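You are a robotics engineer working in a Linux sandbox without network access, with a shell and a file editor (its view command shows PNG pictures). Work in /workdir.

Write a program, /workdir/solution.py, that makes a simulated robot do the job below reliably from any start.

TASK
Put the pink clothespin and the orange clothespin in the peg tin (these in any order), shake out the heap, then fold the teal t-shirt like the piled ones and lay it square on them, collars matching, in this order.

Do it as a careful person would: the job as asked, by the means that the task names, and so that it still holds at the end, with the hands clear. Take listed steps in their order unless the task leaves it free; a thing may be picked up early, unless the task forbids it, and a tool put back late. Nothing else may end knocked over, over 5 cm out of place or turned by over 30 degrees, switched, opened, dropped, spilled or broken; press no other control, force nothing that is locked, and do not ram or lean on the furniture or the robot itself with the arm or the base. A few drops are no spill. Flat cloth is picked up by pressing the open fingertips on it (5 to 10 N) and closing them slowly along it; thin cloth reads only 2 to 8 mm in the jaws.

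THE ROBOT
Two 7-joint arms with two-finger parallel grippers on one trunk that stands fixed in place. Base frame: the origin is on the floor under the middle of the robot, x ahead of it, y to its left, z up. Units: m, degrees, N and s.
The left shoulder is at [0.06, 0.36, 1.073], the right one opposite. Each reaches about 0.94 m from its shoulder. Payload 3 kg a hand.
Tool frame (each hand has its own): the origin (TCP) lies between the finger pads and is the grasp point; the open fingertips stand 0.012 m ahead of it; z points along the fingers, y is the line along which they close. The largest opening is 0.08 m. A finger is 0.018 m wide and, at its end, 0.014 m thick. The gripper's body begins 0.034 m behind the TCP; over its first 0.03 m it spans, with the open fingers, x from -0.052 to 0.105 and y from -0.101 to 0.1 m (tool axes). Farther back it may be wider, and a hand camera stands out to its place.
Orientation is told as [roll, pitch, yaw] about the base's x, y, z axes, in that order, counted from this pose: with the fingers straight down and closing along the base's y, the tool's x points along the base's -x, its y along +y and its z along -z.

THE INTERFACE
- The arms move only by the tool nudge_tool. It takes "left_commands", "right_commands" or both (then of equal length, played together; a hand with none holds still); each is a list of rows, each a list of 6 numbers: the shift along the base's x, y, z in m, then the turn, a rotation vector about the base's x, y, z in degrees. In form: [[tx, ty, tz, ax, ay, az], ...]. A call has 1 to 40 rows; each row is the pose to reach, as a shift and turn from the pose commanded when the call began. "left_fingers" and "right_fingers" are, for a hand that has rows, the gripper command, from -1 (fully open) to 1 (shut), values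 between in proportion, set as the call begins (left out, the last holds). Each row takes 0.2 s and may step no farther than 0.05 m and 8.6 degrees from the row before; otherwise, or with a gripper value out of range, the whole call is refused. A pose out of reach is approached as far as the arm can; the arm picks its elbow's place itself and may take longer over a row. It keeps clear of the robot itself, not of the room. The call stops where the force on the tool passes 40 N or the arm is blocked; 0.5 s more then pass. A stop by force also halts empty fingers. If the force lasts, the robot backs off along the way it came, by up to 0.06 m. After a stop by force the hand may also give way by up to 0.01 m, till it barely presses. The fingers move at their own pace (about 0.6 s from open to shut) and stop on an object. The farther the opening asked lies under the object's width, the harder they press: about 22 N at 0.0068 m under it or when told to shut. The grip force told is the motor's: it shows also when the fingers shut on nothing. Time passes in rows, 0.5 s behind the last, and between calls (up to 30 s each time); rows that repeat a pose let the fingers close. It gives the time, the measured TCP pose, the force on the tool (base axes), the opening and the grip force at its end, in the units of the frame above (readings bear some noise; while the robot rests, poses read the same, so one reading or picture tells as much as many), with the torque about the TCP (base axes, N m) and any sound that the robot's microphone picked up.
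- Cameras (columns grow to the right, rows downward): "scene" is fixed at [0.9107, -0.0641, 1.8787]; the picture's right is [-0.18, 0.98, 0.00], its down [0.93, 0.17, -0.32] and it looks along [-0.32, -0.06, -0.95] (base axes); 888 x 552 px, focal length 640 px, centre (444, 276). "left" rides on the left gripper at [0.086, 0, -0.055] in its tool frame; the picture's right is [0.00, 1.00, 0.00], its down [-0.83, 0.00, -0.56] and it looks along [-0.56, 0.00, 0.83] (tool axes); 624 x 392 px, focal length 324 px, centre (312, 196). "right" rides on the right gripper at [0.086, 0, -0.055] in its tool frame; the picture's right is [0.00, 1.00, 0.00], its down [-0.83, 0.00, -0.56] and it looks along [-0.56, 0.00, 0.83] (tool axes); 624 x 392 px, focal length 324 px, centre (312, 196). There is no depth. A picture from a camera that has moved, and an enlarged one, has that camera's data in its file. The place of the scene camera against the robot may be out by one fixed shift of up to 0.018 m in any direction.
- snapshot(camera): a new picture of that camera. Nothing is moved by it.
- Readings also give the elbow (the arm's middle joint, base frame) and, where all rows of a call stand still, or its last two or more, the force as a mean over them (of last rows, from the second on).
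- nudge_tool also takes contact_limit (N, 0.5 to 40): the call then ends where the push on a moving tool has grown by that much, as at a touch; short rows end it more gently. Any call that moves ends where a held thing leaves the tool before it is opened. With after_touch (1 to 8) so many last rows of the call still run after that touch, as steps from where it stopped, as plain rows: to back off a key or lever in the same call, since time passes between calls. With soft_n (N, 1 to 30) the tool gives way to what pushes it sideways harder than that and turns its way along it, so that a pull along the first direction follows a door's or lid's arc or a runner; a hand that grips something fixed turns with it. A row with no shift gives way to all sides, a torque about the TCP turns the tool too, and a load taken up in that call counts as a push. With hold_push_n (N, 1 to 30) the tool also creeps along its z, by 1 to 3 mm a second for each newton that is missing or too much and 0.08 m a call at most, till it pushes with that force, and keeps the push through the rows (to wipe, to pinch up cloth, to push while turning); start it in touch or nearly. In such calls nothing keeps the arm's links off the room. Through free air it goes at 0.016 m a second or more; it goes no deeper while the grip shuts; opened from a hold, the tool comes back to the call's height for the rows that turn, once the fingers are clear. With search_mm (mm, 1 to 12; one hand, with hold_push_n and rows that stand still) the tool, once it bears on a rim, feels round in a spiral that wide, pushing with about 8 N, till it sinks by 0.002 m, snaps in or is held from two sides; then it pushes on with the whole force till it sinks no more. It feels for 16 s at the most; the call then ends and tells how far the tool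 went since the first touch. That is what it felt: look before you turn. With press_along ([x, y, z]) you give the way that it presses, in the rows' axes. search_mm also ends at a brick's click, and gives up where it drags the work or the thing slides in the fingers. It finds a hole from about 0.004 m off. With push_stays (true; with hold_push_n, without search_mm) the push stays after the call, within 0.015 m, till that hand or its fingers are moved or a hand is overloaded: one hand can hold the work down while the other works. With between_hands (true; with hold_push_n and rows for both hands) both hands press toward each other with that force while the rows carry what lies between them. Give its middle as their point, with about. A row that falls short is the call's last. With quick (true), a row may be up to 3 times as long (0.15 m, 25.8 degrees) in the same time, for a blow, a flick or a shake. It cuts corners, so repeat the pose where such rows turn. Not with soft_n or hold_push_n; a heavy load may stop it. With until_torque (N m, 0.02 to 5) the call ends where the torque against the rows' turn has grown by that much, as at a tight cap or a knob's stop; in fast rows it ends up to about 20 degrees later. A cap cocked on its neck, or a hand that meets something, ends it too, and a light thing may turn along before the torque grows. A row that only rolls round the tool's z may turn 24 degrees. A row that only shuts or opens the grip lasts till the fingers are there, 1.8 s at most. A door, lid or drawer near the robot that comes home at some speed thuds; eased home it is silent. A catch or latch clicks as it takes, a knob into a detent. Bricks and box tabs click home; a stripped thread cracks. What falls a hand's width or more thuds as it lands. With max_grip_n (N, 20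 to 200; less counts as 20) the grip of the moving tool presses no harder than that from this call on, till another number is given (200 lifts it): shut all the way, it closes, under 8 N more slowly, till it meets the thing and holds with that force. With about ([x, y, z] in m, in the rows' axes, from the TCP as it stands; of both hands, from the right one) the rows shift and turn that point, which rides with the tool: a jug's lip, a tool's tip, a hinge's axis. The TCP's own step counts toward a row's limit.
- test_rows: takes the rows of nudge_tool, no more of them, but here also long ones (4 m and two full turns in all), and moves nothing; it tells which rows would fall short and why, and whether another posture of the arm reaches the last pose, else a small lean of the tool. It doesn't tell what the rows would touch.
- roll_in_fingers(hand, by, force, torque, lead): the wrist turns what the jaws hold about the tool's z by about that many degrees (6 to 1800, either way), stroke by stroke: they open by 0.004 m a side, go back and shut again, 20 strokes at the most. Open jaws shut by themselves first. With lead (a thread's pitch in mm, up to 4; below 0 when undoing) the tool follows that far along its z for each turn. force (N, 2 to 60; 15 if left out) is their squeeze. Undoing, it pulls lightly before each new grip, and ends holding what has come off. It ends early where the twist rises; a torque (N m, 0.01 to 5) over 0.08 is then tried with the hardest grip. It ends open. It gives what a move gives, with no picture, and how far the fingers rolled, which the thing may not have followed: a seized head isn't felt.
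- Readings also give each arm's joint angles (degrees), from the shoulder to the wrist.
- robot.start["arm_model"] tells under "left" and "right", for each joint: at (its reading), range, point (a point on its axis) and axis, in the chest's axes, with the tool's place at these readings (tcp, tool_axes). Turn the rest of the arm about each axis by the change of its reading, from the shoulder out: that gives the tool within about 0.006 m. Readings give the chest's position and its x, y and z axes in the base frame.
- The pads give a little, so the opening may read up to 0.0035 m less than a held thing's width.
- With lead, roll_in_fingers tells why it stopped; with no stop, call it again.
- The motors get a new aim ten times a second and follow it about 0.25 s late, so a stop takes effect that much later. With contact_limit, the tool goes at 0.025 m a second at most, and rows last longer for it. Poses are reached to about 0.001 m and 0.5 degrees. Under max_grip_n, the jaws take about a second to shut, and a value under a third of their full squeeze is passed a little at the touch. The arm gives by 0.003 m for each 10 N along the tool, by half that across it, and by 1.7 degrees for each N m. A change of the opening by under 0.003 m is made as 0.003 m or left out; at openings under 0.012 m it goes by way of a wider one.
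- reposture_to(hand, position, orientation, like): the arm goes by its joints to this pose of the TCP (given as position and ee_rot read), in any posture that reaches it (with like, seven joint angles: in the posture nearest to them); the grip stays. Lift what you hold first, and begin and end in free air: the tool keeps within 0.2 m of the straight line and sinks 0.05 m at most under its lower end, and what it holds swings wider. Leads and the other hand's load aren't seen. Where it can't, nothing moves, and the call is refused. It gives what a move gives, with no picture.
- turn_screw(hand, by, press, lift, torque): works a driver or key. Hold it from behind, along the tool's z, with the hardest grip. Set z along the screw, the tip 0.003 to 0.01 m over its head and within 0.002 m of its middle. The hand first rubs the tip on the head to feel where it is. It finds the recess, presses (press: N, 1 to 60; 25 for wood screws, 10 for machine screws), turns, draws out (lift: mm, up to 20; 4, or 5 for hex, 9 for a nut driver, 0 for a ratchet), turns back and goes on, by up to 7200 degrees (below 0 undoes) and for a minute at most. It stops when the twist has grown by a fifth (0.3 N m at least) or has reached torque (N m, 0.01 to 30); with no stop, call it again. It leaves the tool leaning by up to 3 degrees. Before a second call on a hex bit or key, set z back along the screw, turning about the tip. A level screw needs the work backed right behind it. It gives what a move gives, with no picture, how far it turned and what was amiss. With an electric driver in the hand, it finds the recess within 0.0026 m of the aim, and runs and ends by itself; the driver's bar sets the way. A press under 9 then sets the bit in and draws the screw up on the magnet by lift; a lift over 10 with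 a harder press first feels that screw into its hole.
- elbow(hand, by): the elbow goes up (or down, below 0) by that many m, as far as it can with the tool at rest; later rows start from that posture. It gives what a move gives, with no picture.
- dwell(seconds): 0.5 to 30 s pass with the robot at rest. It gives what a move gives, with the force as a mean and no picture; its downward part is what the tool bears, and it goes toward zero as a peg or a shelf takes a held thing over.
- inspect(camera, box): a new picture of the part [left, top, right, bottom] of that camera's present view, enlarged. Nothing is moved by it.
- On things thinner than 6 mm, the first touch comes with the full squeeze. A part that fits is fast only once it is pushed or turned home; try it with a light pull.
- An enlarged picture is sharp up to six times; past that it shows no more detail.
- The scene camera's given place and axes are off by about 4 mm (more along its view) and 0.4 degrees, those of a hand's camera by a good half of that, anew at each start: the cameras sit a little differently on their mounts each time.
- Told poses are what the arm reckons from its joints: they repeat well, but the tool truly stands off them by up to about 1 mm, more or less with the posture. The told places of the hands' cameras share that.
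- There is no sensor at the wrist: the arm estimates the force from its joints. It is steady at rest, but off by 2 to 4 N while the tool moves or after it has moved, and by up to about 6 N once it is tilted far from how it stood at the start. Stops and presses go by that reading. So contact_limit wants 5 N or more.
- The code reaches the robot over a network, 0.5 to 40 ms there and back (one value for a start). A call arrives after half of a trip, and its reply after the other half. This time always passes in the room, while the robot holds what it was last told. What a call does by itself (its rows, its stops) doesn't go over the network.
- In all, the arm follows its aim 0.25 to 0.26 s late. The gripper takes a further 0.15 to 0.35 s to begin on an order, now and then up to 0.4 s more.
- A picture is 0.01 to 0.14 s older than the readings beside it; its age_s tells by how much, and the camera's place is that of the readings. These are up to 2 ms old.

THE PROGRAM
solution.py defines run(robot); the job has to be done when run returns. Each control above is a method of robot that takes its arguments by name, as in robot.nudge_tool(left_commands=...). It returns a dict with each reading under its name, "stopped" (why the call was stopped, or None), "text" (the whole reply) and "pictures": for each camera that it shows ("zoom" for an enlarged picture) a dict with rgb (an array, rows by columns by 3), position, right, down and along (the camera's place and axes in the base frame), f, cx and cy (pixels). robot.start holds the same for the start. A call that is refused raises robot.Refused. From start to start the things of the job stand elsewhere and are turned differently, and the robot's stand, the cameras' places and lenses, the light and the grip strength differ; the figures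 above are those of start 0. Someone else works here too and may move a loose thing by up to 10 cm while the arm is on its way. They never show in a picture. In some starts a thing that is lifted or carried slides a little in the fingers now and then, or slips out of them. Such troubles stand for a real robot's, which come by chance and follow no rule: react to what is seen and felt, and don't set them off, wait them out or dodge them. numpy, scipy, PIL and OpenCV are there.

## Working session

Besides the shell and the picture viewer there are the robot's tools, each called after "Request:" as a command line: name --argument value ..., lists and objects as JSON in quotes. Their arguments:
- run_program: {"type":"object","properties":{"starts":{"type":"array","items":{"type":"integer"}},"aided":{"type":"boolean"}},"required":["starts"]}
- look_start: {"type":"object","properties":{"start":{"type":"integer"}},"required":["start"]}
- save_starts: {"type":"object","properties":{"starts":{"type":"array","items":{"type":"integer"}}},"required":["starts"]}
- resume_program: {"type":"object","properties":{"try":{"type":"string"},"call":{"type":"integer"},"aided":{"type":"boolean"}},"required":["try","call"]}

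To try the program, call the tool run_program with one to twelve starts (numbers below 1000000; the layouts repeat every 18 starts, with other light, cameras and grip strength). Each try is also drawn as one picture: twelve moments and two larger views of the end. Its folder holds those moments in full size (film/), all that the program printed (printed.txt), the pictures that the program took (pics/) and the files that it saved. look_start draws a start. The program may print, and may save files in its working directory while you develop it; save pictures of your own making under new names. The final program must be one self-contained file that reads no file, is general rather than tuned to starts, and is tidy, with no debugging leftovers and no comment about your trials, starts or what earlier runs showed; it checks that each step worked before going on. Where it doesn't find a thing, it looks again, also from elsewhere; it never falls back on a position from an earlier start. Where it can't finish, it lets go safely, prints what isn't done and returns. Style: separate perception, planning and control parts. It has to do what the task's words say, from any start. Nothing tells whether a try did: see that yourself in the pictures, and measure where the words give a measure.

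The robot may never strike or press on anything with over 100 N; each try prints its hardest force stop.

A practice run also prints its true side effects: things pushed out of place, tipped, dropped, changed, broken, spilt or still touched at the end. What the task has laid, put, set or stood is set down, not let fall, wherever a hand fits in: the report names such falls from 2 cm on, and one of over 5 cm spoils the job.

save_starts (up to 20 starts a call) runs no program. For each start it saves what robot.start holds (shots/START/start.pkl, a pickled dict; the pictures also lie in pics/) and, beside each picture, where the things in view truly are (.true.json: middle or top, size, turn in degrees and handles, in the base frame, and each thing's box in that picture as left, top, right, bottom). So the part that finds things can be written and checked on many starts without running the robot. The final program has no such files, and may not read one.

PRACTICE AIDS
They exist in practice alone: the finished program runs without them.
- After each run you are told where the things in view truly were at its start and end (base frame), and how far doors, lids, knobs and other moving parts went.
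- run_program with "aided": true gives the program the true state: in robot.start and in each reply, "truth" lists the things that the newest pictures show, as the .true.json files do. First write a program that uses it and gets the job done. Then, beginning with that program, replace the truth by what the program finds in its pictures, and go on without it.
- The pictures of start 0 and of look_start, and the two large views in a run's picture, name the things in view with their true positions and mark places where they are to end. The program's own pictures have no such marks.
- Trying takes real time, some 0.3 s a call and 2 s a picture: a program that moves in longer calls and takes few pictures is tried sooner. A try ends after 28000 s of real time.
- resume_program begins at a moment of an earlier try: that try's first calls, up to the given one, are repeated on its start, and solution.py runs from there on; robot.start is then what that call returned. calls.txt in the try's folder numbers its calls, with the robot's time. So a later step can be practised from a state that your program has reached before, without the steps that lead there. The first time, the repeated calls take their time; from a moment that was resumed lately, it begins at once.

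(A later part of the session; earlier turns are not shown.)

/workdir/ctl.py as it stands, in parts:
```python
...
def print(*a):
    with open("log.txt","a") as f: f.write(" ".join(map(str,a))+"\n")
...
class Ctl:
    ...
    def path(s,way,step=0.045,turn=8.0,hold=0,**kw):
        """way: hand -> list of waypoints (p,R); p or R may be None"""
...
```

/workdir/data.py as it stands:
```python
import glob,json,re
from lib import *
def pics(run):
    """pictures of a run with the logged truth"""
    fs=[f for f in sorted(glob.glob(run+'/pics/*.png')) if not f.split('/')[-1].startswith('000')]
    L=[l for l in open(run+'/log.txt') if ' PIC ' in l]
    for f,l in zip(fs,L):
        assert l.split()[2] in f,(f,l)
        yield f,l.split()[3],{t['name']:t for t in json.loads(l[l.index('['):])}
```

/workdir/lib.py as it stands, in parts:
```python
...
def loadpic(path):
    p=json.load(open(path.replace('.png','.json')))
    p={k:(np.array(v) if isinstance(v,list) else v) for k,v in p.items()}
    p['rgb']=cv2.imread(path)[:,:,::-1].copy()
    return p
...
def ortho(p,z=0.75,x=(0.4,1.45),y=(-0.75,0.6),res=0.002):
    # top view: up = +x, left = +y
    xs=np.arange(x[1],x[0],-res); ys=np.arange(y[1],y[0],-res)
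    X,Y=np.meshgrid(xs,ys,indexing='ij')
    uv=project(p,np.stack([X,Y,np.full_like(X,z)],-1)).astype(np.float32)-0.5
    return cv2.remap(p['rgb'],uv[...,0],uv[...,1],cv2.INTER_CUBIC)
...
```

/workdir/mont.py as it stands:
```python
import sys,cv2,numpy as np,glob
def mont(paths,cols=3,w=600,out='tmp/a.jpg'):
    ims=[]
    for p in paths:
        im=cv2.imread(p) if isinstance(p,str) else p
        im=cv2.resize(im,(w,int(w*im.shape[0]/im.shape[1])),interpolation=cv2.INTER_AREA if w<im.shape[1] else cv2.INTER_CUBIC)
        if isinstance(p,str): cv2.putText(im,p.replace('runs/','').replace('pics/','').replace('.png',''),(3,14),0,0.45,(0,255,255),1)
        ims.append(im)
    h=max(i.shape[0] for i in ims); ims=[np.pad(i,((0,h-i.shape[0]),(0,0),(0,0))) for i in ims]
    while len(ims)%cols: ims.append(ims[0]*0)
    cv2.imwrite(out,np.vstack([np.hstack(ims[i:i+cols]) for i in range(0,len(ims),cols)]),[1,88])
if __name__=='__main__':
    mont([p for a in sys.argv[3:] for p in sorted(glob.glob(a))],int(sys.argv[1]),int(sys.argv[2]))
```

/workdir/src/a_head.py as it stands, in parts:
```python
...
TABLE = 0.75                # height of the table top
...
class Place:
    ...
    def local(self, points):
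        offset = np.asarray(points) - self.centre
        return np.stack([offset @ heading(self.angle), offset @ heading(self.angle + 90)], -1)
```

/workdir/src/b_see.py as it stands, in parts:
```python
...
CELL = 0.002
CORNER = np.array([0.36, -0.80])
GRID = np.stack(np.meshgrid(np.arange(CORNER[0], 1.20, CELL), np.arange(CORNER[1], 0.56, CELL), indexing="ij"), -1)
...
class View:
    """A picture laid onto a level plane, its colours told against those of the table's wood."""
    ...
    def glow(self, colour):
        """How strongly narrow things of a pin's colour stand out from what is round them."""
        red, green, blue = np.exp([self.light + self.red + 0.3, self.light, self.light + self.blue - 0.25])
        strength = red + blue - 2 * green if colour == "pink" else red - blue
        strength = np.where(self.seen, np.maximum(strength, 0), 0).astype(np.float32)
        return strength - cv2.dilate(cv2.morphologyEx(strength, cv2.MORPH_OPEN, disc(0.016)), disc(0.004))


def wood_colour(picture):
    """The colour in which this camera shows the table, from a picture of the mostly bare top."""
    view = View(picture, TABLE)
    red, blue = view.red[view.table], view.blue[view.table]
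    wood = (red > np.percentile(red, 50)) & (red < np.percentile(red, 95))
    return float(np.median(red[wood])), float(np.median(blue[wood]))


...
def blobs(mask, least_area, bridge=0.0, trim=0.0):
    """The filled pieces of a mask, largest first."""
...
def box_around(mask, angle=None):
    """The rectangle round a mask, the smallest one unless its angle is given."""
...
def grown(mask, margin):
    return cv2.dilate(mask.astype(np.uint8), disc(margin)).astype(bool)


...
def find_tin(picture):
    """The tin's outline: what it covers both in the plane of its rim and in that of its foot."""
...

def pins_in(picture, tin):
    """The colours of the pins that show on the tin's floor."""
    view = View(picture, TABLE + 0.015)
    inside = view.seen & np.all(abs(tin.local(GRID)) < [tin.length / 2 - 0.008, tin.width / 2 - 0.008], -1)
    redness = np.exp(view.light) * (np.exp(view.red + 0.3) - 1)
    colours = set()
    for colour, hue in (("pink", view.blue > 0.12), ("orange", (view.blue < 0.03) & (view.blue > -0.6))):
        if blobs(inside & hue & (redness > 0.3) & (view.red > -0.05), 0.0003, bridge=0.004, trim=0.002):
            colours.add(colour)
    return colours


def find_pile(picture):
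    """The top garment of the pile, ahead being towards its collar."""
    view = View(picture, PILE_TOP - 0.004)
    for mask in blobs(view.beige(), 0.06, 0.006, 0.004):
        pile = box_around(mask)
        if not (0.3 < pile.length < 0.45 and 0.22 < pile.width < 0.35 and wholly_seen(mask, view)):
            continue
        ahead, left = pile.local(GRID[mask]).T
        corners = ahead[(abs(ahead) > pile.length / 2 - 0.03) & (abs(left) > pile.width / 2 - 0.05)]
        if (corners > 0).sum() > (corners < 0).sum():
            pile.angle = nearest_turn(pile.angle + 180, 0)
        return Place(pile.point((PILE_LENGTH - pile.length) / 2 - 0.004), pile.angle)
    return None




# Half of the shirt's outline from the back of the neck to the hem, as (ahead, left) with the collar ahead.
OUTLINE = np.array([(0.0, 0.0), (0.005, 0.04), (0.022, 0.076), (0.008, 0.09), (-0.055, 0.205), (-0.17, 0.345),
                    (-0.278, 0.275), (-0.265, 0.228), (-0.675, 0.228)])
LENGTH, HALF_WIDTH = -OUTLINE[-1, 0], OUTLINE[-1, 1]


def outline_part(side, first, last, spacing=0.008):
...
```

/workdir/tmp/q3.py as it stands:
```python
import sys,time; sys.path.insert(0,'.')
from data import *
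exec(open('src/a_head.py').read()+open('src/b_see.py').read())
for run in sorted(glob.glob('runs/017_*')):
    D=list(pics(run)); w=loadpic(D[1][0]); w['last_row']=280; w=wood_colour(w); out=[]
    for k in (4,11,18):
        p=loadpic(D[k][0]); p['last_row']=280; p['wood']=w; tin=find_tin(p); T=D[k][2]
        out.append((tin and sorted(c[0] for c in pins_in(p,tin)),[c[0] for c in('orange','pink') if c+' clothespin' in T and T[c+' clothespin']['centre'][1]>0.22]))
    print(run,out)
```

```bash
cd /workdir && for n in 009 010 011 012 013 014 015; do echo ==== $n;  sed -n '/^def run/,$p' runs/${n}_start7/solution.py; done; cat runs/016_start7/calls.txt | cut -c1-150 | tail -70
```

```text
==== 009
def run(robot):
    c=Ctl(robot)
    l,r=c.pos('left'),c.pos('right')
    c.move2([0.565,l[1],0.775],None,[0.58,r[1],0.812],None,tag='lower')
    c.move2(f=fing(0.035),tag='open')
    c.move2([0.55,l[1],0.88],None,[0.56,r[1],0.91],None,tag='up')
    K=view(c)
    hem=(K[0]+K[1])[:2]/2; n=K[4][:2]; v=(n-hem)/np.linalg.norm(n-hem); u=np.array([-v[1],v[0]])
    P={'left':np.r_[n+0.143*u-0.04*v,0.75],'right':np.r_[hem+0.143*u+0.012*v,0.789]}; print(P)
    pin2(c,P,{'left':fwd(-90,15),'right':fwd(90,15)})
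    yl,yr=P['left'][1]-0.005,P['right'][1]+0.005
    def both(x,h):
        a=np.array([x,yl,0.75+h]); b=np.array([x,yr,0.785+h]); return (a,soft('left',a,-90)),(b,soft('right',b,90))
    def goto(*L,hold=0,**k):
        c.path({'left':[both(*w)[0] for w in L],'right':[both(*w)[1] for w in L]},hold=hold,tag='goto',**k)
    goto((0.66,0.15),(0.70,0.35),(0.58,0.53))
    a,b=both(0.58,0.53)
    c.move2(a[0]+[0,0.04,0],None,b[0]-[0,0.04,0],None,contact_limit=5,tag='taut')
    d=c.pos('left')[1]-c.pos('right')[1]-0.006; yr=yl-d; print('d',d); shirt(c)
    goto((0.58,0.50),(0.74,0.33),(0.86,0.30),step=0.035); shirt(c)
    goto((0.59,0.03),(0.58,0.025),step=0.035); shirt(c)
    c.move2(f=fing(0.035),tag='open')
    goto((0.56,0.12))
    view(c)
==== 010
def run(robot):
    c=Ctl(robot)
    l,r=c.pos('left'),c.pos('right')
    c.move2([0.565,l[1],0.775],None,[0.58,r[1],0.812],None,tag='lower')
    c.move2(f=fing(0.035),tag='open')
    c.move2([0.55,l[1],0.88],None,[0.56,r[1],0.91],None,tag='up')
    K=shirt(c)
    hem=(K[0]+K[1])[:2]/2; n=K[4][:2]; v=(n-hem)/np.linalg.norm(n-hem); u=np.array([-v[1],v[0]])
    P={'left':np.r_[n+0.143*u-0.04*v,0.75],'right':np.r_[hem+0.143*u+0.012*v,0.789]}; print(P)
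    pin2(c,P,{'left':rpy(0,0,-90),'right':rpy(0,0,90)})
    yl,yr=P['left'][1]-0.005,P['right'][1]+0.005
    def both(x,h):
        a=np.array([x,yl,0.75+h]); b=np.array([x,yr,0.785+h]); return (a,soft('left',a,-90)),(b,soft('right',b,90))
    def goto(*L,hold=0,**k):
        c.path({'left':[both(*w)[0] for w in L],'right':[both(*w)[1] for w in L]},hold=hold,tag='goto',**k)
    goto((0.66,0.15),(0.70,0.35),(0.58,0.53))
    a,b=both(0.58,0.53)
    c.move2(a[0]+[0,0.04,0],None,b[0]-[0,0.04,0],None,contact_limit=5,tag='taut')
    d=c.pos('left')[1]-c.pos('right')[1]-0.006; yr=yl-d; print('d',d); shirt(c)
    goto((0.58,0.50),(0.74,0.33),(0.86,0.30),step=0.035); shirt(c)
    goto((0.59,0.03),(0.58,0.025),step=0.035); shirt(c)
    c.move2(f=fing(0.035),tag='open')
    goto((0.56,0.12))
    view(c)
==== 011
def run(robot):
    import json
    c=Ctl(robot); rng=np.random.default_rng(1); out=[]
    c.move2([0.55,0.3,1.25],rpy(0,0,0),[0.45,-0.5,1.25],rpy(0,0,0))
    for k in range(70):
        p0,Ra=c.cmd['left']; n=int(rng.choice([1,1,3]))
        for _ in range(200):
            d=rng.normal(size=3); d*=rng.choice([0.0,0.1,0.145,0.145])/np.linalg.norm(d); rv=rng.normal(size=3); rv*=rng.choice([0,0,12,24])/np.linalg.norm(rv)
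            p=p0+n*d; R=Rot.from_rotvec(n*rv,degrees=True).as_matrix()@Ra
            if 0.35<p[0]<0.85 and 0<p[1]<0.5 and 1.05<p[2]<1.4 and R[2,2]<-0.6 and R[0,2]>-0.1 and R[1,1]>0 and (d.any() or rv.any()): break
        else: continue
        q0=c.last['left_joint angles']; t0=c.last['time']
        rows=[(p0+i*d,Rot.from_rotvec(i*rv,degrees=True).as_matrix()@Ra) for i in range(1,n+1)]
        c.rows({'left':rows},quick=True)
        out.append(dict(n=n,d=float(np.linalg.norm(d)),a=float(np.linalg.norm(rv)),q0=q0,q1=c.last['left_joint angles'],dt=c.last['time']-t0,rows=[(a.tolist(),b.tolist()) for a,b in rows],stop=c.last['stopped']))
    json.dump(out,open('t.json','w'))
==== 012
def run(robot):
    c=Ctl(robot)
    K=sidefold(c)
    yc=K[4][1]+0.015-0.375
    xs=GX[cloth(c.snap('left'),0.76)&(abs(GY-yc)<0.01)] if hasattr(robot,'inspect') else np.array([0.58,0.86])
    xn,xf=xs.min(),min(xs.max(),0.88); print('cross',yc,xn,xf)
    P={'left':[xn+0.018,yc,0.75],'right':[xf-0.018,yc,0.75]}; R={'left':tl(-15,-18),'right':tl(175,15)}
    c.jump('right',[xf-0.018,yc,0.88],R['right'],[-3,55,25,65,-35,45,-150])
    c.jump('left',[xn-0.01,yc+0.1,0.88],R['left'],[45,40,0,95,-15,35,45])
    pin2(c,P,R,0.035); shirt(c)
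    d=P['right'][0]-P['left'][0]
    def play(L,tag,path=True,**k):
        w=[pair(l,phi,d,a,b) for l,phi,a,b in L]; W={'left':[a[0] for a in w],'right':[a[1] for a in w]}
        (c.path(W,tag=tag,**k) if path else c.rows(W,tag=tag,**k)); shirt(c)
    l=P['left']
    play([([l[0],yc+0.01,0.95],85,20,20),([l[0],yc+0.05,1.19],70,25,25)],'lift')
    play([([0.52,-0.12,1.20],30,20,15),([0.39,-0.12,1.20],-11,10,0)],'rotate',hold=3)
    sw=lambda x,z,a,b:([x,-0.2-(x-0.8)*0.2,z],-11,a,b)
    play([sw(0.53,1.2,25,10),sw(0.67,1.2,45,25),sw(0.78,1.2,65,40),sw(0.797,1.215,70,45),sw(0.797,1.08,62,40),sw(0.77,0.95,50,30)],'swing',False,quick=True)
    play([([0.66,-0.24,0.87],-3,38,20),([0.585,-0.262,0.815],2,22,10)],'drag',step=0.035)
    c.move2(f=fing(0.035),tag='open')
    play([([0.55,-0.262,0.9],2,25,10)],'up')
    view(c,-0.25)
==== 013
def run(robot):
    c=Ctl(robot)
    K=sidefold(c)
    yc=K[4][1]+0.015-0.375
    xs=GX[cloth(c.snap('left'),0.76)&(abs(GY-yc)<0.01)] if hasattr(robot,'inspect') else np.array([0.58,0.86])
    xn,xf=xs.min(),min(xs.max(),0.88); print('cross',yc,xn,xf)
    P={'left':[xn+0.018,yc,0.75],'right':[xf-0.018,yc,0.75]}; R={'left':tl(-15,-18),'right':tl(175,15)}
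    c.jump('right',[xf-0.018,yc,0.88],R['right'],[-3,55,25,65,-35,45,-150])
    c.jump('left',[xn-0.01,yc+0.1,0.88],R['left'],[45,40,0,95,-15,35,45])
    pin2(c,P,R,0.035,True); shirt(c)
    d=P['right'][0]-P['left'][0]
    def play(L,tag,path=True,**k):
        w=[pair(l,phi,d,a,b) for l,phi,a,b in L]; W={'left':[a[0] for a in w],'right':[a[1] for a in w]}
        (c.path(W,tag=tag,**k) if path else c.rows(W,tag=tag,**k)); shirt(c)
    l=P['left']
    play([([l[0],yc+0.01,0.95],85,20,20),([l[0],yc+0.05,1.19],70,25,25)],'lift')
    play([([0.52,-0.12,1.20],30,20,15),([0.39,-0.12,1.20],-11,10,0)],'rotate',hold=3)
    sw=lambda x,z,a,b:([x,-0.2-(x-0.8)*0.2,z],-11,a,b)
    play([sw(0.53,1.2,25,10),sw(0.67,1.2,45,25),sw(0.78,1.2,65,40),sw(0.797,1.215,70,45),sw(0.797,1.08,62,40),sw(0.77,0.95,50,30)],'swing',False,quick=True)
    play([([0.66,-0.24,0.87],-3,38,20),([0.585,-0.262,0.815],2,22,10)],'drag',step=0.035)
    c.move2(f=fing(0.035),tag='open')
    play([([0.55,-0.262,0.9],2,25,10)],'up')
    view(c,-0.25)
==== 014
def run(robot):
    c=Ctl(robot)
    def rep():
        r=robot.snapshot(camera='scene')
        print('   PILE',[(t['name'],t['centre'],t['yaw']) for t in r['truth'] if 'folded' in t['name']])
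    rep(); R=rpy(0,0,0)
    c.move('left',[0.5,0.3,1.2])
    c.path({'right':[([0.53,-0.39,0.9],R),([0.552,-0.39,0.768],R)]},fingers={'right':-1})
    c.move('right',[0.585,-0.39,0.768],contact_limit=12,tag='push'); print(c.last['text'][-300:])
    c.move('right',[0.53,-0.39,0.9]); rep()
==== 015
def run(robot):
    c=Ctl(robot)
    l,r=c.pos('left'),c.pos('right')
    c.move2([0.525,l[1]+0.005,0.775],None,[0.51,r[1]+0.012,0.80],None,tag='lower')
    c.move2(f=fing(0.035),tag='open')
    c.move2([0.48,l[1],0.88],None,[0.47,r[1],0.91],None,tag='up')
    K=shirt(c)
    n=K[4][:2]; hem=K[1][:2]-[0.22,0.012]; v=(n-hem)/np.linalg.norm(n-hem); u=np.array([-v[1],v[0]]); m=n-0.346*v
    P={'left':np.r_[m+0.143*u,0.75],'right':np.r_[m-0.14*u,0.75]}; print(P); R={'left':tl(-15,-18),'right':tl(175,15)}
    c.jump('left',[0.5,0.1,0.95],R['left'],[35,20,0,115,-15,35,45])
    c.jump('right',P['right']+[0,0,0.13],R['right'],[-3,55,30,65,-35,45,-150])
    c.move('left',P['left']+[-0.03,0.1,0.1])
    pin2(c,P,R,0.04,True); shirt(c)
    d=P['right'][0]-P['left'][0]
    def play(L,tag,**k):
        w=[pair(l,phi,d,a,b,**Y) for l,phi,a,b in L]; W={'left':[a[0] for a in w],'right':[a[1] for a in w]}
        c.path(W,tag=tag,**k); return shirt(c)
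    l=P['left']; Y={}
    play([([l[0]-0.01,l[1]+0.04,0.9],80,20,20),([l[0],l[1]+0.12,1.19],55,25,25)],'lift')
    play([([0.72,-0.02,1.19],15,40,30),([0.86,-0.03,1.16],0,60,45)],'rotate',hold=3)
    K=play([([0.85,-0.03,1.12],0,60,45),([0.62,-0.03,0.9],0,30,15),([0.47,-0.03,0.79],0,20,10)],'lay',step=0.04)
    c.move('right',f=fing(0.05),tag='open')
    c.move('right',c.pos('right')+[-0.03,-0.03,0.12])
    c.jump('right',[0.76,-0.08,1.05],rpy(0,0,90),[-3,35,30,85,-35,65,-60]); c.snap('right'); K=shirt(c)
    p=np.array([K[4][0]-0.03,K[4][1]+0.143,0.75]); print('shoulder',p)
    c.move('right',p+[0,0,0.14],lean('right',p,90,0)); c.snap('right')
    pin2(c,{'right':p},{'right':rpy(0,0,90)},0.06); c.snap('right'); shirt(c)
    d=np.linalg.norm((c.pos('right')-c.pos('left'))[:2]); print('d',d)
    Y=dict(yl=-150,yr=20)
    play([([0.48,0.0,0.92],80,20,15),([0.54,0.05,1.27],50,20,45)],'lift')
    Y=dict(yl=-90,yr=90)
    play([([0.70,0.14,1.28],15,35,35),([0.85,0.15,1.27],0,50,50)],'rotate',hold=2); c.snap('left'); c.snap('right')
    X=0.87; g=lambda s,h,t:([X-s,0.15,0.75+h],0,t,t)
    play([g(0.015,0.5,50),g(0.175,0.34,30),g(0.305,0.32,15)],'out',step=0.035)
    play([g(0.28,0.30,15),g(0.025,0.05,25),g(0,0.028,25)],'back',step=0.035)
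    c.move2(f=fing(0.035),tag='open')
    play([g(0,0.14,30)],'up')
    view(c,0)
23 52.8 s nudge_tool
24 54.5 s nudge_tool
25 57.0 s nudge_tool
26 57.1 s snapshot
27 59.4 s nudge_tool
28 59.4 s snapshot
29 61.3 s nudge_tool
30 61.4 s snapshot
31 66.3 s nudge_tool
32 66.3 s snapshot
33 68.6 s nudge_tool
34 68.6 s snapshot
35 70.4 s nudge_tool
36 70.4 s snapshot
37 71.4 s nudge_tool
38 72.5 s nudge_tool
39 74.4 s nudge_tool
40 74.4 s snapshot
41 78.6 s reposture_to
42 82.3 s reposture_to
43 83.9 s nudge_tool
44 85.4 s nudge_tool
45 87.3 s nudge_tool
46 89.2 s nudge_tool
47 94.8 s nudge_tool
48 96.0 s nudge_tool
49 97.9 s nudge_tool
50 100.3 s nudge_tool
51 100.3 s snapshot
52 103.0 s nudge_tool
53 103.1 s snapshot
54 106.2 s nudge_tool
55 106.3 s snapshot
56 106.3 s snapshot
57 106.4 s snapshot
58 110.3 s nudge_tool
59 110.3 s snapshot
60 111.7 s nudge_tool
61 112.8 s nudge_tool
62 115.4 s nudge_tool
63 115.4 s snapshot
64 115.4 s snapshot
65 117.3 s nudge_tool
66 119.8 s nudge_tool
67 125.3 s nudge_tool
68 125.3 s snapshot
69 126.5 s nudge_tool
70 126.5 s snapshot
71 126.6 s snapshot
72 126.6 s snapshot
73 129.7 s nudge_tool
74 129.7 s snapshot
75 132.2 s nudge_tool
76 132.3 s snapshot
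77 132.3 s snapshot
78 132.4 s snapshot
79 135.5 s nudge_tool
80 135.5 s snapshot
81 135.6 s snapshot
82 135.6 s snapshot
83 138.9 s nudge_tool
84 138.9 s snapshot
85 140.2 s nudge_tool
86 141.5 s nudge_tool
87 141.6 s snapshot
88 146.5 s reposture_to
89 148.6 s nudge_tool
90 148.6 s snapshot
91 148.7 s snapshot
92 148.7 s snapshot
```

View /workdir/runs/016_start7/film.png

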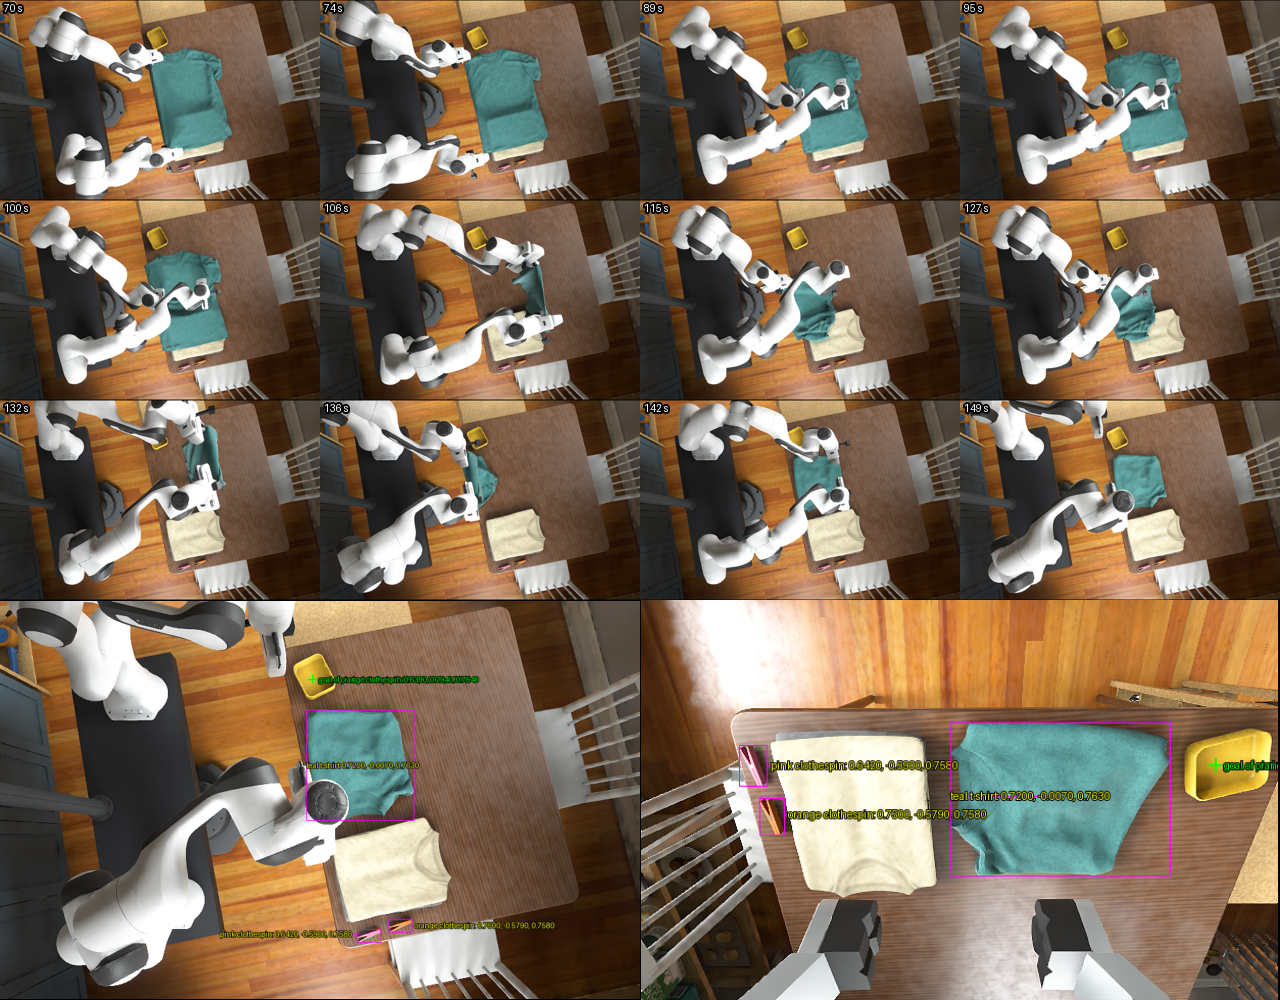

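```bash
cd /workdir && cat tmp/q2.py; cat > tmp/q4.py <<'E'
import sys,time; sys.path.insert(0,'.')
from data import *
from mont import mont
exec(open('src/a_head.py').read()+open('src/b_see.py').read())
ims=[]
for run in sorted(glob.glob('runs/017_*')):
    D=list(pics(run)); w=loadpic(D[1][0]); w['last_row']=280; w=wood_colour(w)
    for k in (4,11,18):
        p=loadpic(D[k][0]); p['last_row']=280; p['wood']=w; tin=find_tin(p)
        if tin is None: print(run,k,'none'); continue
        x,y=tin.centre
        ims.append(ortho(p,0.765,(x-0.09,x+0.09),(y-0.09,y+0.09),0.001)[:,:,::-1].copy())
mont(ims,9,180)
E
python tmp/q4.py
```

```text
import sys,time; sys.path.insert(0,'.')
from data import *
from mont import mont
exec(open('src/a_head.py').read()+open('src/b_see.py').read())
for run in sorted(glob.glob('runs/017_*')):
    D=list(pics(run)); ps=[]
    for f,w,T in D[1:3]:
        p=loadpic(f); p['last_row']=280; p['wood']=wood_colour(p); ps.append(p)
    m=find_footprint(ps); c=GRID[m].mean(0); t=find_tip(m,lambda P:np.linalg.norm(P-c,axis=1))
    print(run,c.round(3),t.centre.round(3),round(t.angle),round(bearing(t.centre-c)),D[0][2]['teal t-shirt']['own_corners'][2])
ims=[]
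for f in glob.glob('runs/005_start*/pics/02[45]_left.png')+glob.glob('runs/006_start*/pics/02[01]_left.png')[:6]:
    p=loadpic(f); p['last_row']=280; p['wood']=wood_colour(p)
    m,seen=shirt_mask(p); t0=time.time(); best=None
    for side in (1,-1):
        model=np.vstack([outline_part(-side,0,2),outline_part(side,0,6)])
        pl,e=fit_outline(m,seen,model,np.arange(0,360,6.))
        if best is None or e<best[1]: best=pl,e,side,model
    pl,e,side,model=best; print(f,pl.centre.round(3),round(pl.angle),round(e,4),side,round(time.time()-t0,1))
    xr,yr,res=(0.5,1.0),(-0.3,0.36),0.002
    im=ortho(p,0.753,xr,yr,res)[:,:,::-1].copy()
    for q,col in [(outline_points(m),(0,255,255)),(pl.point(*model[:,:2].T),(0,0,255))]:
        for x,y in q: cv2.circle(im,(int((yr[1]-y)/res),int((xr[1]-x)/res)),0 if col[1] else 1,col,-1)
    ims.append(im)
mont(ims,4,330)
```

View /workdir/tmp/a.jpg

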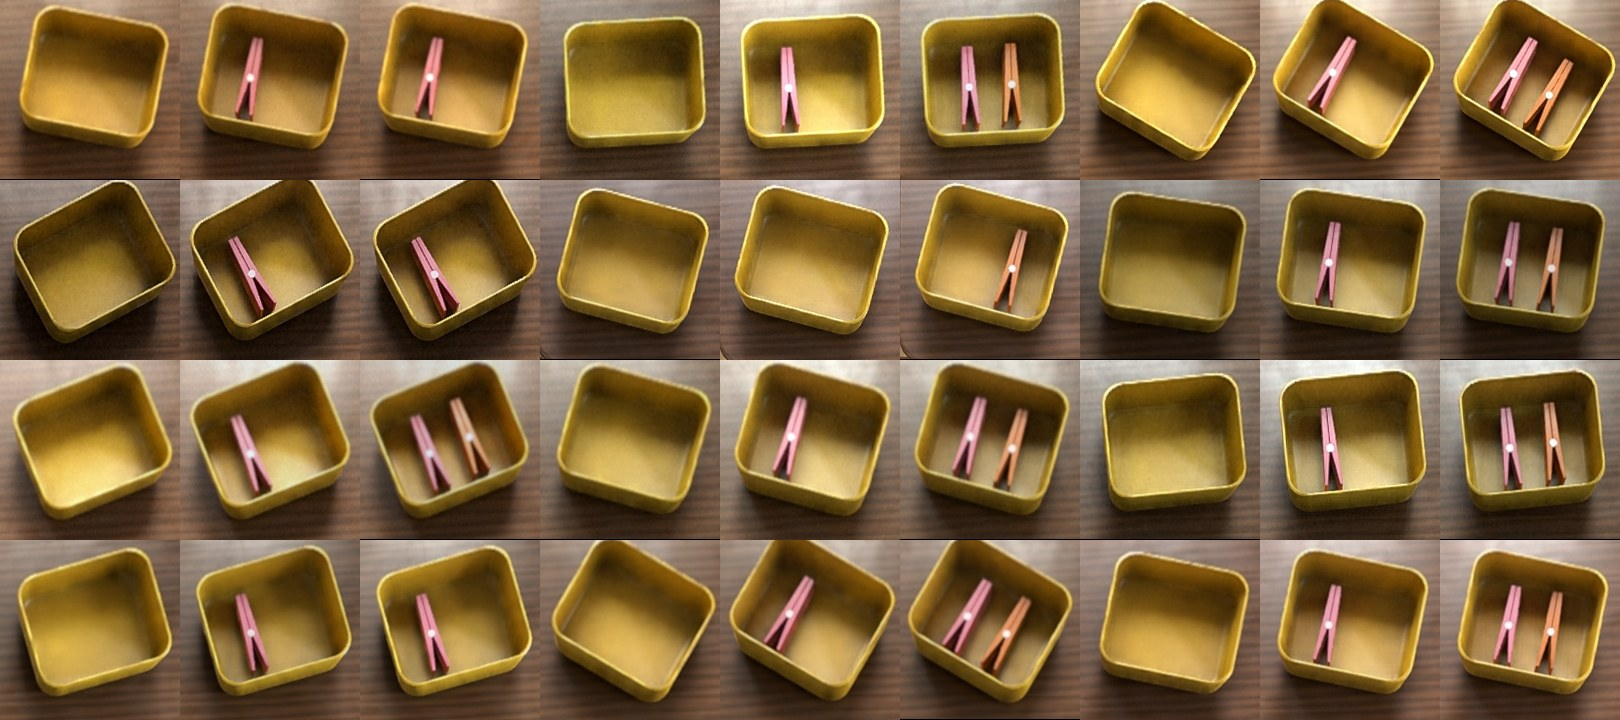

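```bash
cd /workdir && python - <<'E'
import re
s=open('src/b_see.py').read()
a=s.index('def pins_in'); b=s.index('def find_pile')
s=s[:a]+'''def pins_in(picture, tin):
    """The pins that show on the tin's floor: their middles by colour."""
    view = View(picture, TABLE + 0.015)
    inside = view.seen & np.all(abs(tin.local(GRID)) < [tin.length / 2 - 0.004, tin.width / 2 - 0.004], -1)
    red = view.red - np.median(view.red[inside])
    reddish = inside & (red > 0.13) & (view.light > np.median(view.light[inside]) - 0.35)
    pins = {}
    for colour, hue in (("pink", view.blue > 0.05), ("orange", view.blue < -0.05)):
        rest = reddish & ~grown(pins["pink"], 0.006) if pins else reddish
        for mask in blobs(rest & hue, 0.0003, bridge=0.004, trim=0.002):
            if np.median(red[mask]) > 0.2 and box_around(mask).length > 0.04:
                pins.setdefault(colour, mask)
    return {colour: GRID[mask].mean(0) for colour, mask in pins.items()}


'''+s[b:]
s=s.replace('\n\n\n\n\n# Half of','\n\n\n# Half of')
open('src/b_see.py','w').write(s)
E
python tmp/q3.py; python tmp/q2.py | head -12
```

```text
runs/017_start0 [([], []), ([], ['p']), ([], ['p'])]
runs/017_start1 [([], []), ([], ['p']), ([], ['o', 'p'])]
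runs/017_start13 [([], []), ([], ['p']), ([], ['o', 'p'])]
runs/017_start14 [([], []), ([], ['p']), ([], ['p'])]
runs/017_start17 [([], []), ([], []), ([], ['o'])]
runs/017_start2 [([], []), ([], ['p']), ([], ['o', 'p'])]
runs/017_start3 [([], []), ([], ['p']), ([], ['o', 'p'])]
runs/017_start4 [([], []), ([], ['p']), ([], ['o', 'p'])]
runs/017_start5 [([], []), ([], ['p']), ([], ['o', 'p'])]
runs/017_start7 [([], []), ([], ['p']), ([], ['p'])]
runs/017_start8 [([], []), (['p'], ['p']), ([], ['o', 'p'])]
runs/017_start9 [([], []), ([], ['p']), ([], ['o', 'p'])]
runs/017_start0 [ 0.727 -0.005] [ 0.648 -0.122] 60 -124 [0.638, -0.102, 0.758]
runs/017_start1 [ 0.731 -0.005] [ 0.654 -0.126] 62 -122 [0.638, -0.102, 0.758]
runs/017_start13 [ 0.743 -0.018] [0.789 0.102] -107 69 [0.822, 0.082, 0.758]
runs/017_start14 [ 0.746 -0.018] [0.802 0.101] -114 65 [0.822, 0.082, 0.758]
runs/017_start17 [ 0.747 -0.018] [0.8 0.1] -115 66 [0.822, 0.082, 0.758]
runs/017_start2 [ 0.747 -0.014] [0.801 0.103] -109 65 [0.822, 0.082, 0.758]
runs/017_start3 [ 0.736 -0.005] [ 0.654 -0.119] 56 -126 [0.638, -0.102, 0.758]
runs/017_start4 [ 0.747 -0.018] [0.8   0.102] -114 66 [0.822, 0.082, 0.758]
runs/017_start5 [ 0.747 -0.015] [0.803 0.104] -115 65 [0.822, 0.082, 0.758]
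runs/017_start7 [ 0.729 -0.003] [ 0.651 -0.121] 61 -123 [0.638, -0.102, 0.758]
runs/017_start8 [ 0.746 -0.016] [0.798 0.101] -108 66 [0.822, 0.082, 0.758]
runs/017_start9 [ 0.732 -0.004] [ 0.652 -0.119] 57 -125 [0.638, -0.102, 0.758]
```

```bash
cd /workdir && cat > tmp/q5.py <<'E'
import sys,time; sys.path.insert(0,'.')
from data import *
from mont import mont
exec(open('src/a_head.py').read()+open('src/b_see.py').read())
ims=[]
for run in sorted(glob.glob('runs/017_*')):
    D=list(pics(run)); w=loadpic(D[1][0]); w['last_row']=280; w=wood_colour(w)
    for k in (18,):
        p=loadpic(D[k][0]); p['last_row']=280; p['wood']=w; tin=find_tin(p)
        v=View(p,0.765); inside = v.seen & np.all(abs(tin.local(GRID)) < [tin.length / 2 - 0.004, tin.width / 2 - 0.004], -1)
        i,j=((tin.centre-CORNER)/CELL).astype(int); s=np.s_[i-45:i+45,j-45:j+45]
        m=np.median(v.red[inside]); print(run,m,np.median(v.blue[inside]))
        for a in ((v.red-m)*400+60,v.blue*200+160,v.glow('pink')*200, (v.light-np.median(v.light[inside]))*150+128):
            ims.append(cv2.applyColorMap(np.clip(a[s][::-1,::-1],0,255).astype(np.uint8),cv2.COLORMAP_JET))
mont(ims,8,180)
E
python tmp/q5.py
```

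```text
runs/017_start0 0.0114274025 -0.48788404
runs/017_start1 0.044927597 -0.5284525
runs/017_start13 0.07159829 -0.42875338
runs/017_start14 0.035966992 -0.6824763
runs/017_start17 0.0135324 -0.5804982
runs/017_start2 0.039006233 -0.33307838
runs/017_start3 0.053488016 -0.4349854
runs/017_start4 0.05642748 -0.254884
runs/017_start5 0.041254997 -0.325184
runs/017_start7 0.021063805 -0.61821556
runs/017_start8 0.055478573 -0.37462783
runs/017_start9 0.052911043 -0.35275567
```

View /workdir/tmp/a.jpg

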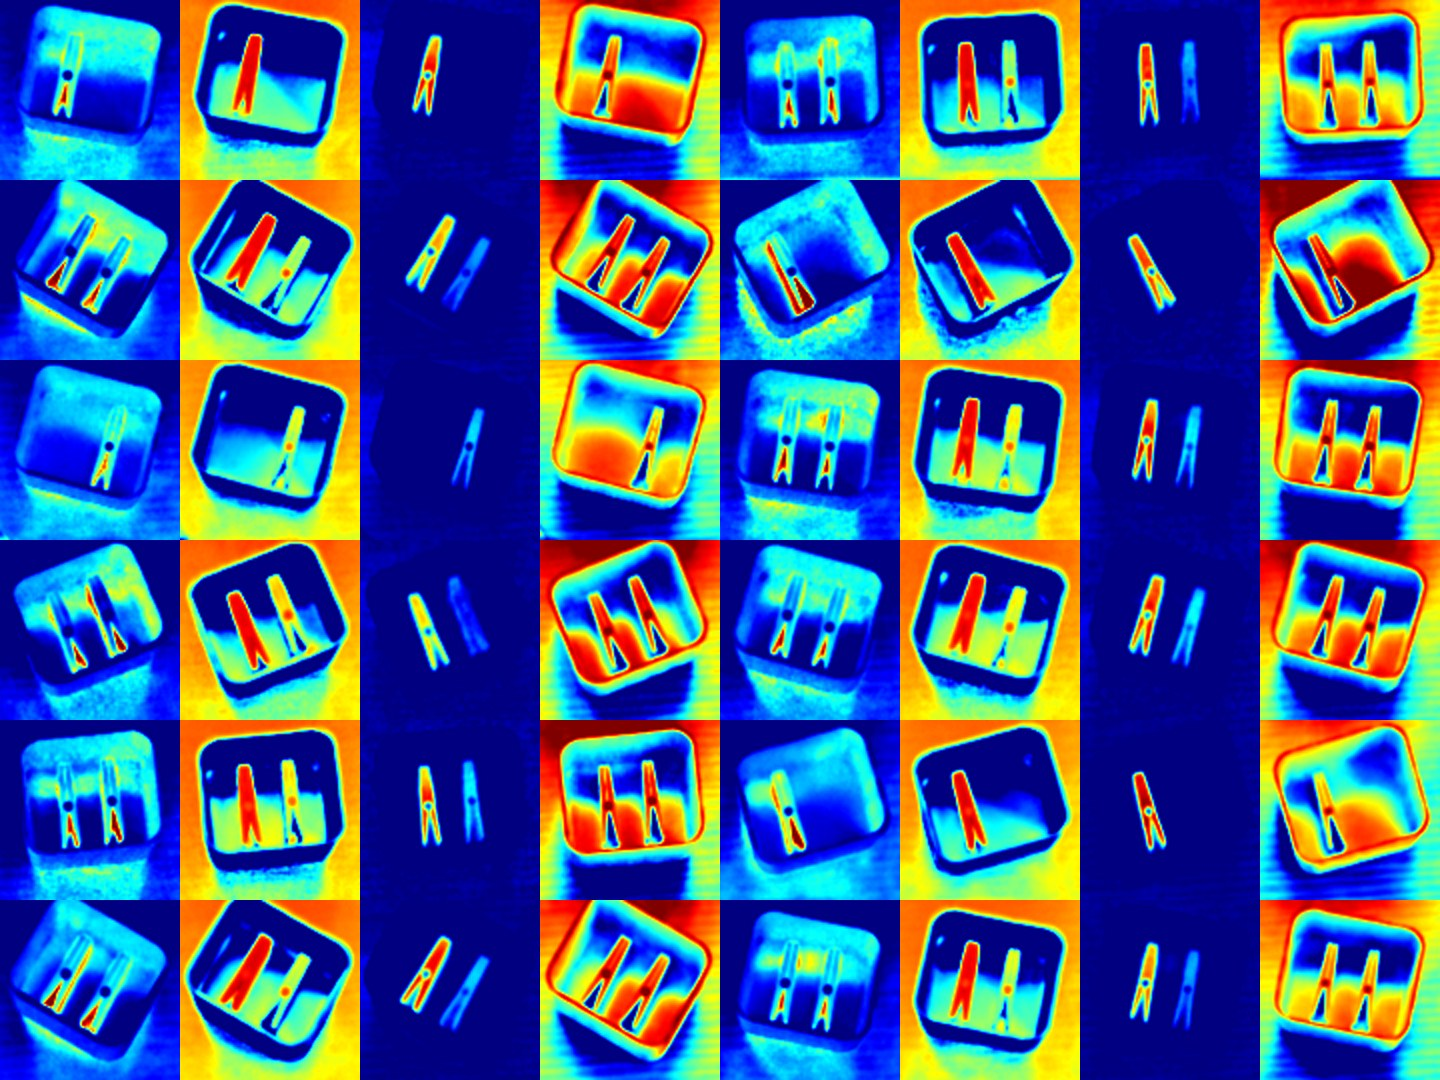

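```bash
cd /workdir && python - <<'E'
s=open('src/b_see.py').read()
a=s.index('def pins_in'); b=s.index('def find_pile')
s=s[:a]+'''def pins_in(picture, tin):
    """The pins that show on the tin's floor: their middles by colour."""
    view = View(picture, TABLE + 0.015)
    inside = view.seen & np.all(abs(tin.local(GRID)) < [tin.length / 2 - 0.004, tin.width / 2 - 0.004], -1)
    rest, pins = inside & (view.glow("pink") > 0.03), {}
    for colour, hue in (("pink", view.blue > 0.17), ("orange", view.blue < 0.1)):
        for mask in blobs(rest & hue, 0.0002, bridge=0.006)[:1]:
            if box_around(mask).length > 0.035:
                pins[colour] = GRID[mask].mean(0)
                rest &= ~grown(mask, 0.006)
    return pins


'''+s[b:]
open('src/b_see.py','w').write(s)
E
python tmp/q3.py
```

```text
runs/017_start0 [([], []), (['p'], ['p']), (['p'], ['p'])]
runs/017_start1 [([], []), (['p'], ['p']), (['o', 'p'], ['o', 'p'])]
runs/017_start13 [([], []), (['p'], ['p']), (['o', 'p'], ['o', 'p'])]
runs/017_start14 [([], []), (['p'], ['p']), (['p'], ['p'])]
runs/017_start17 [([], []), ([], []), (['o'], ['o'])]
runs/017_start2 [([], []), (['p'], ['p']), (['o', 'p'], ['o', 'p'])]
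runs/017_start3 [([], []), (['p'], ['p']), (['o', 'p'], ['o', 'p'])]
runs/017_start4 [([], []), (['p'], ['p']), (['o', 'p'], ['o', 'p'])]
runs/017_start5 [([], []), (['p'], ['p']), (['o', 'p'], ['o', 'p'])]
runs/017_start7 [([], []), (['p'], ['p']), (['p'], ['p'])]
runs/017_start8 [([], []), (['p'], ['p']), (['o', 'p'], ['o', 'p'])]
runs/017_start9 [([], []), (['p'], ['p']), (['o', 'p'], ['o', 'p'])]
```

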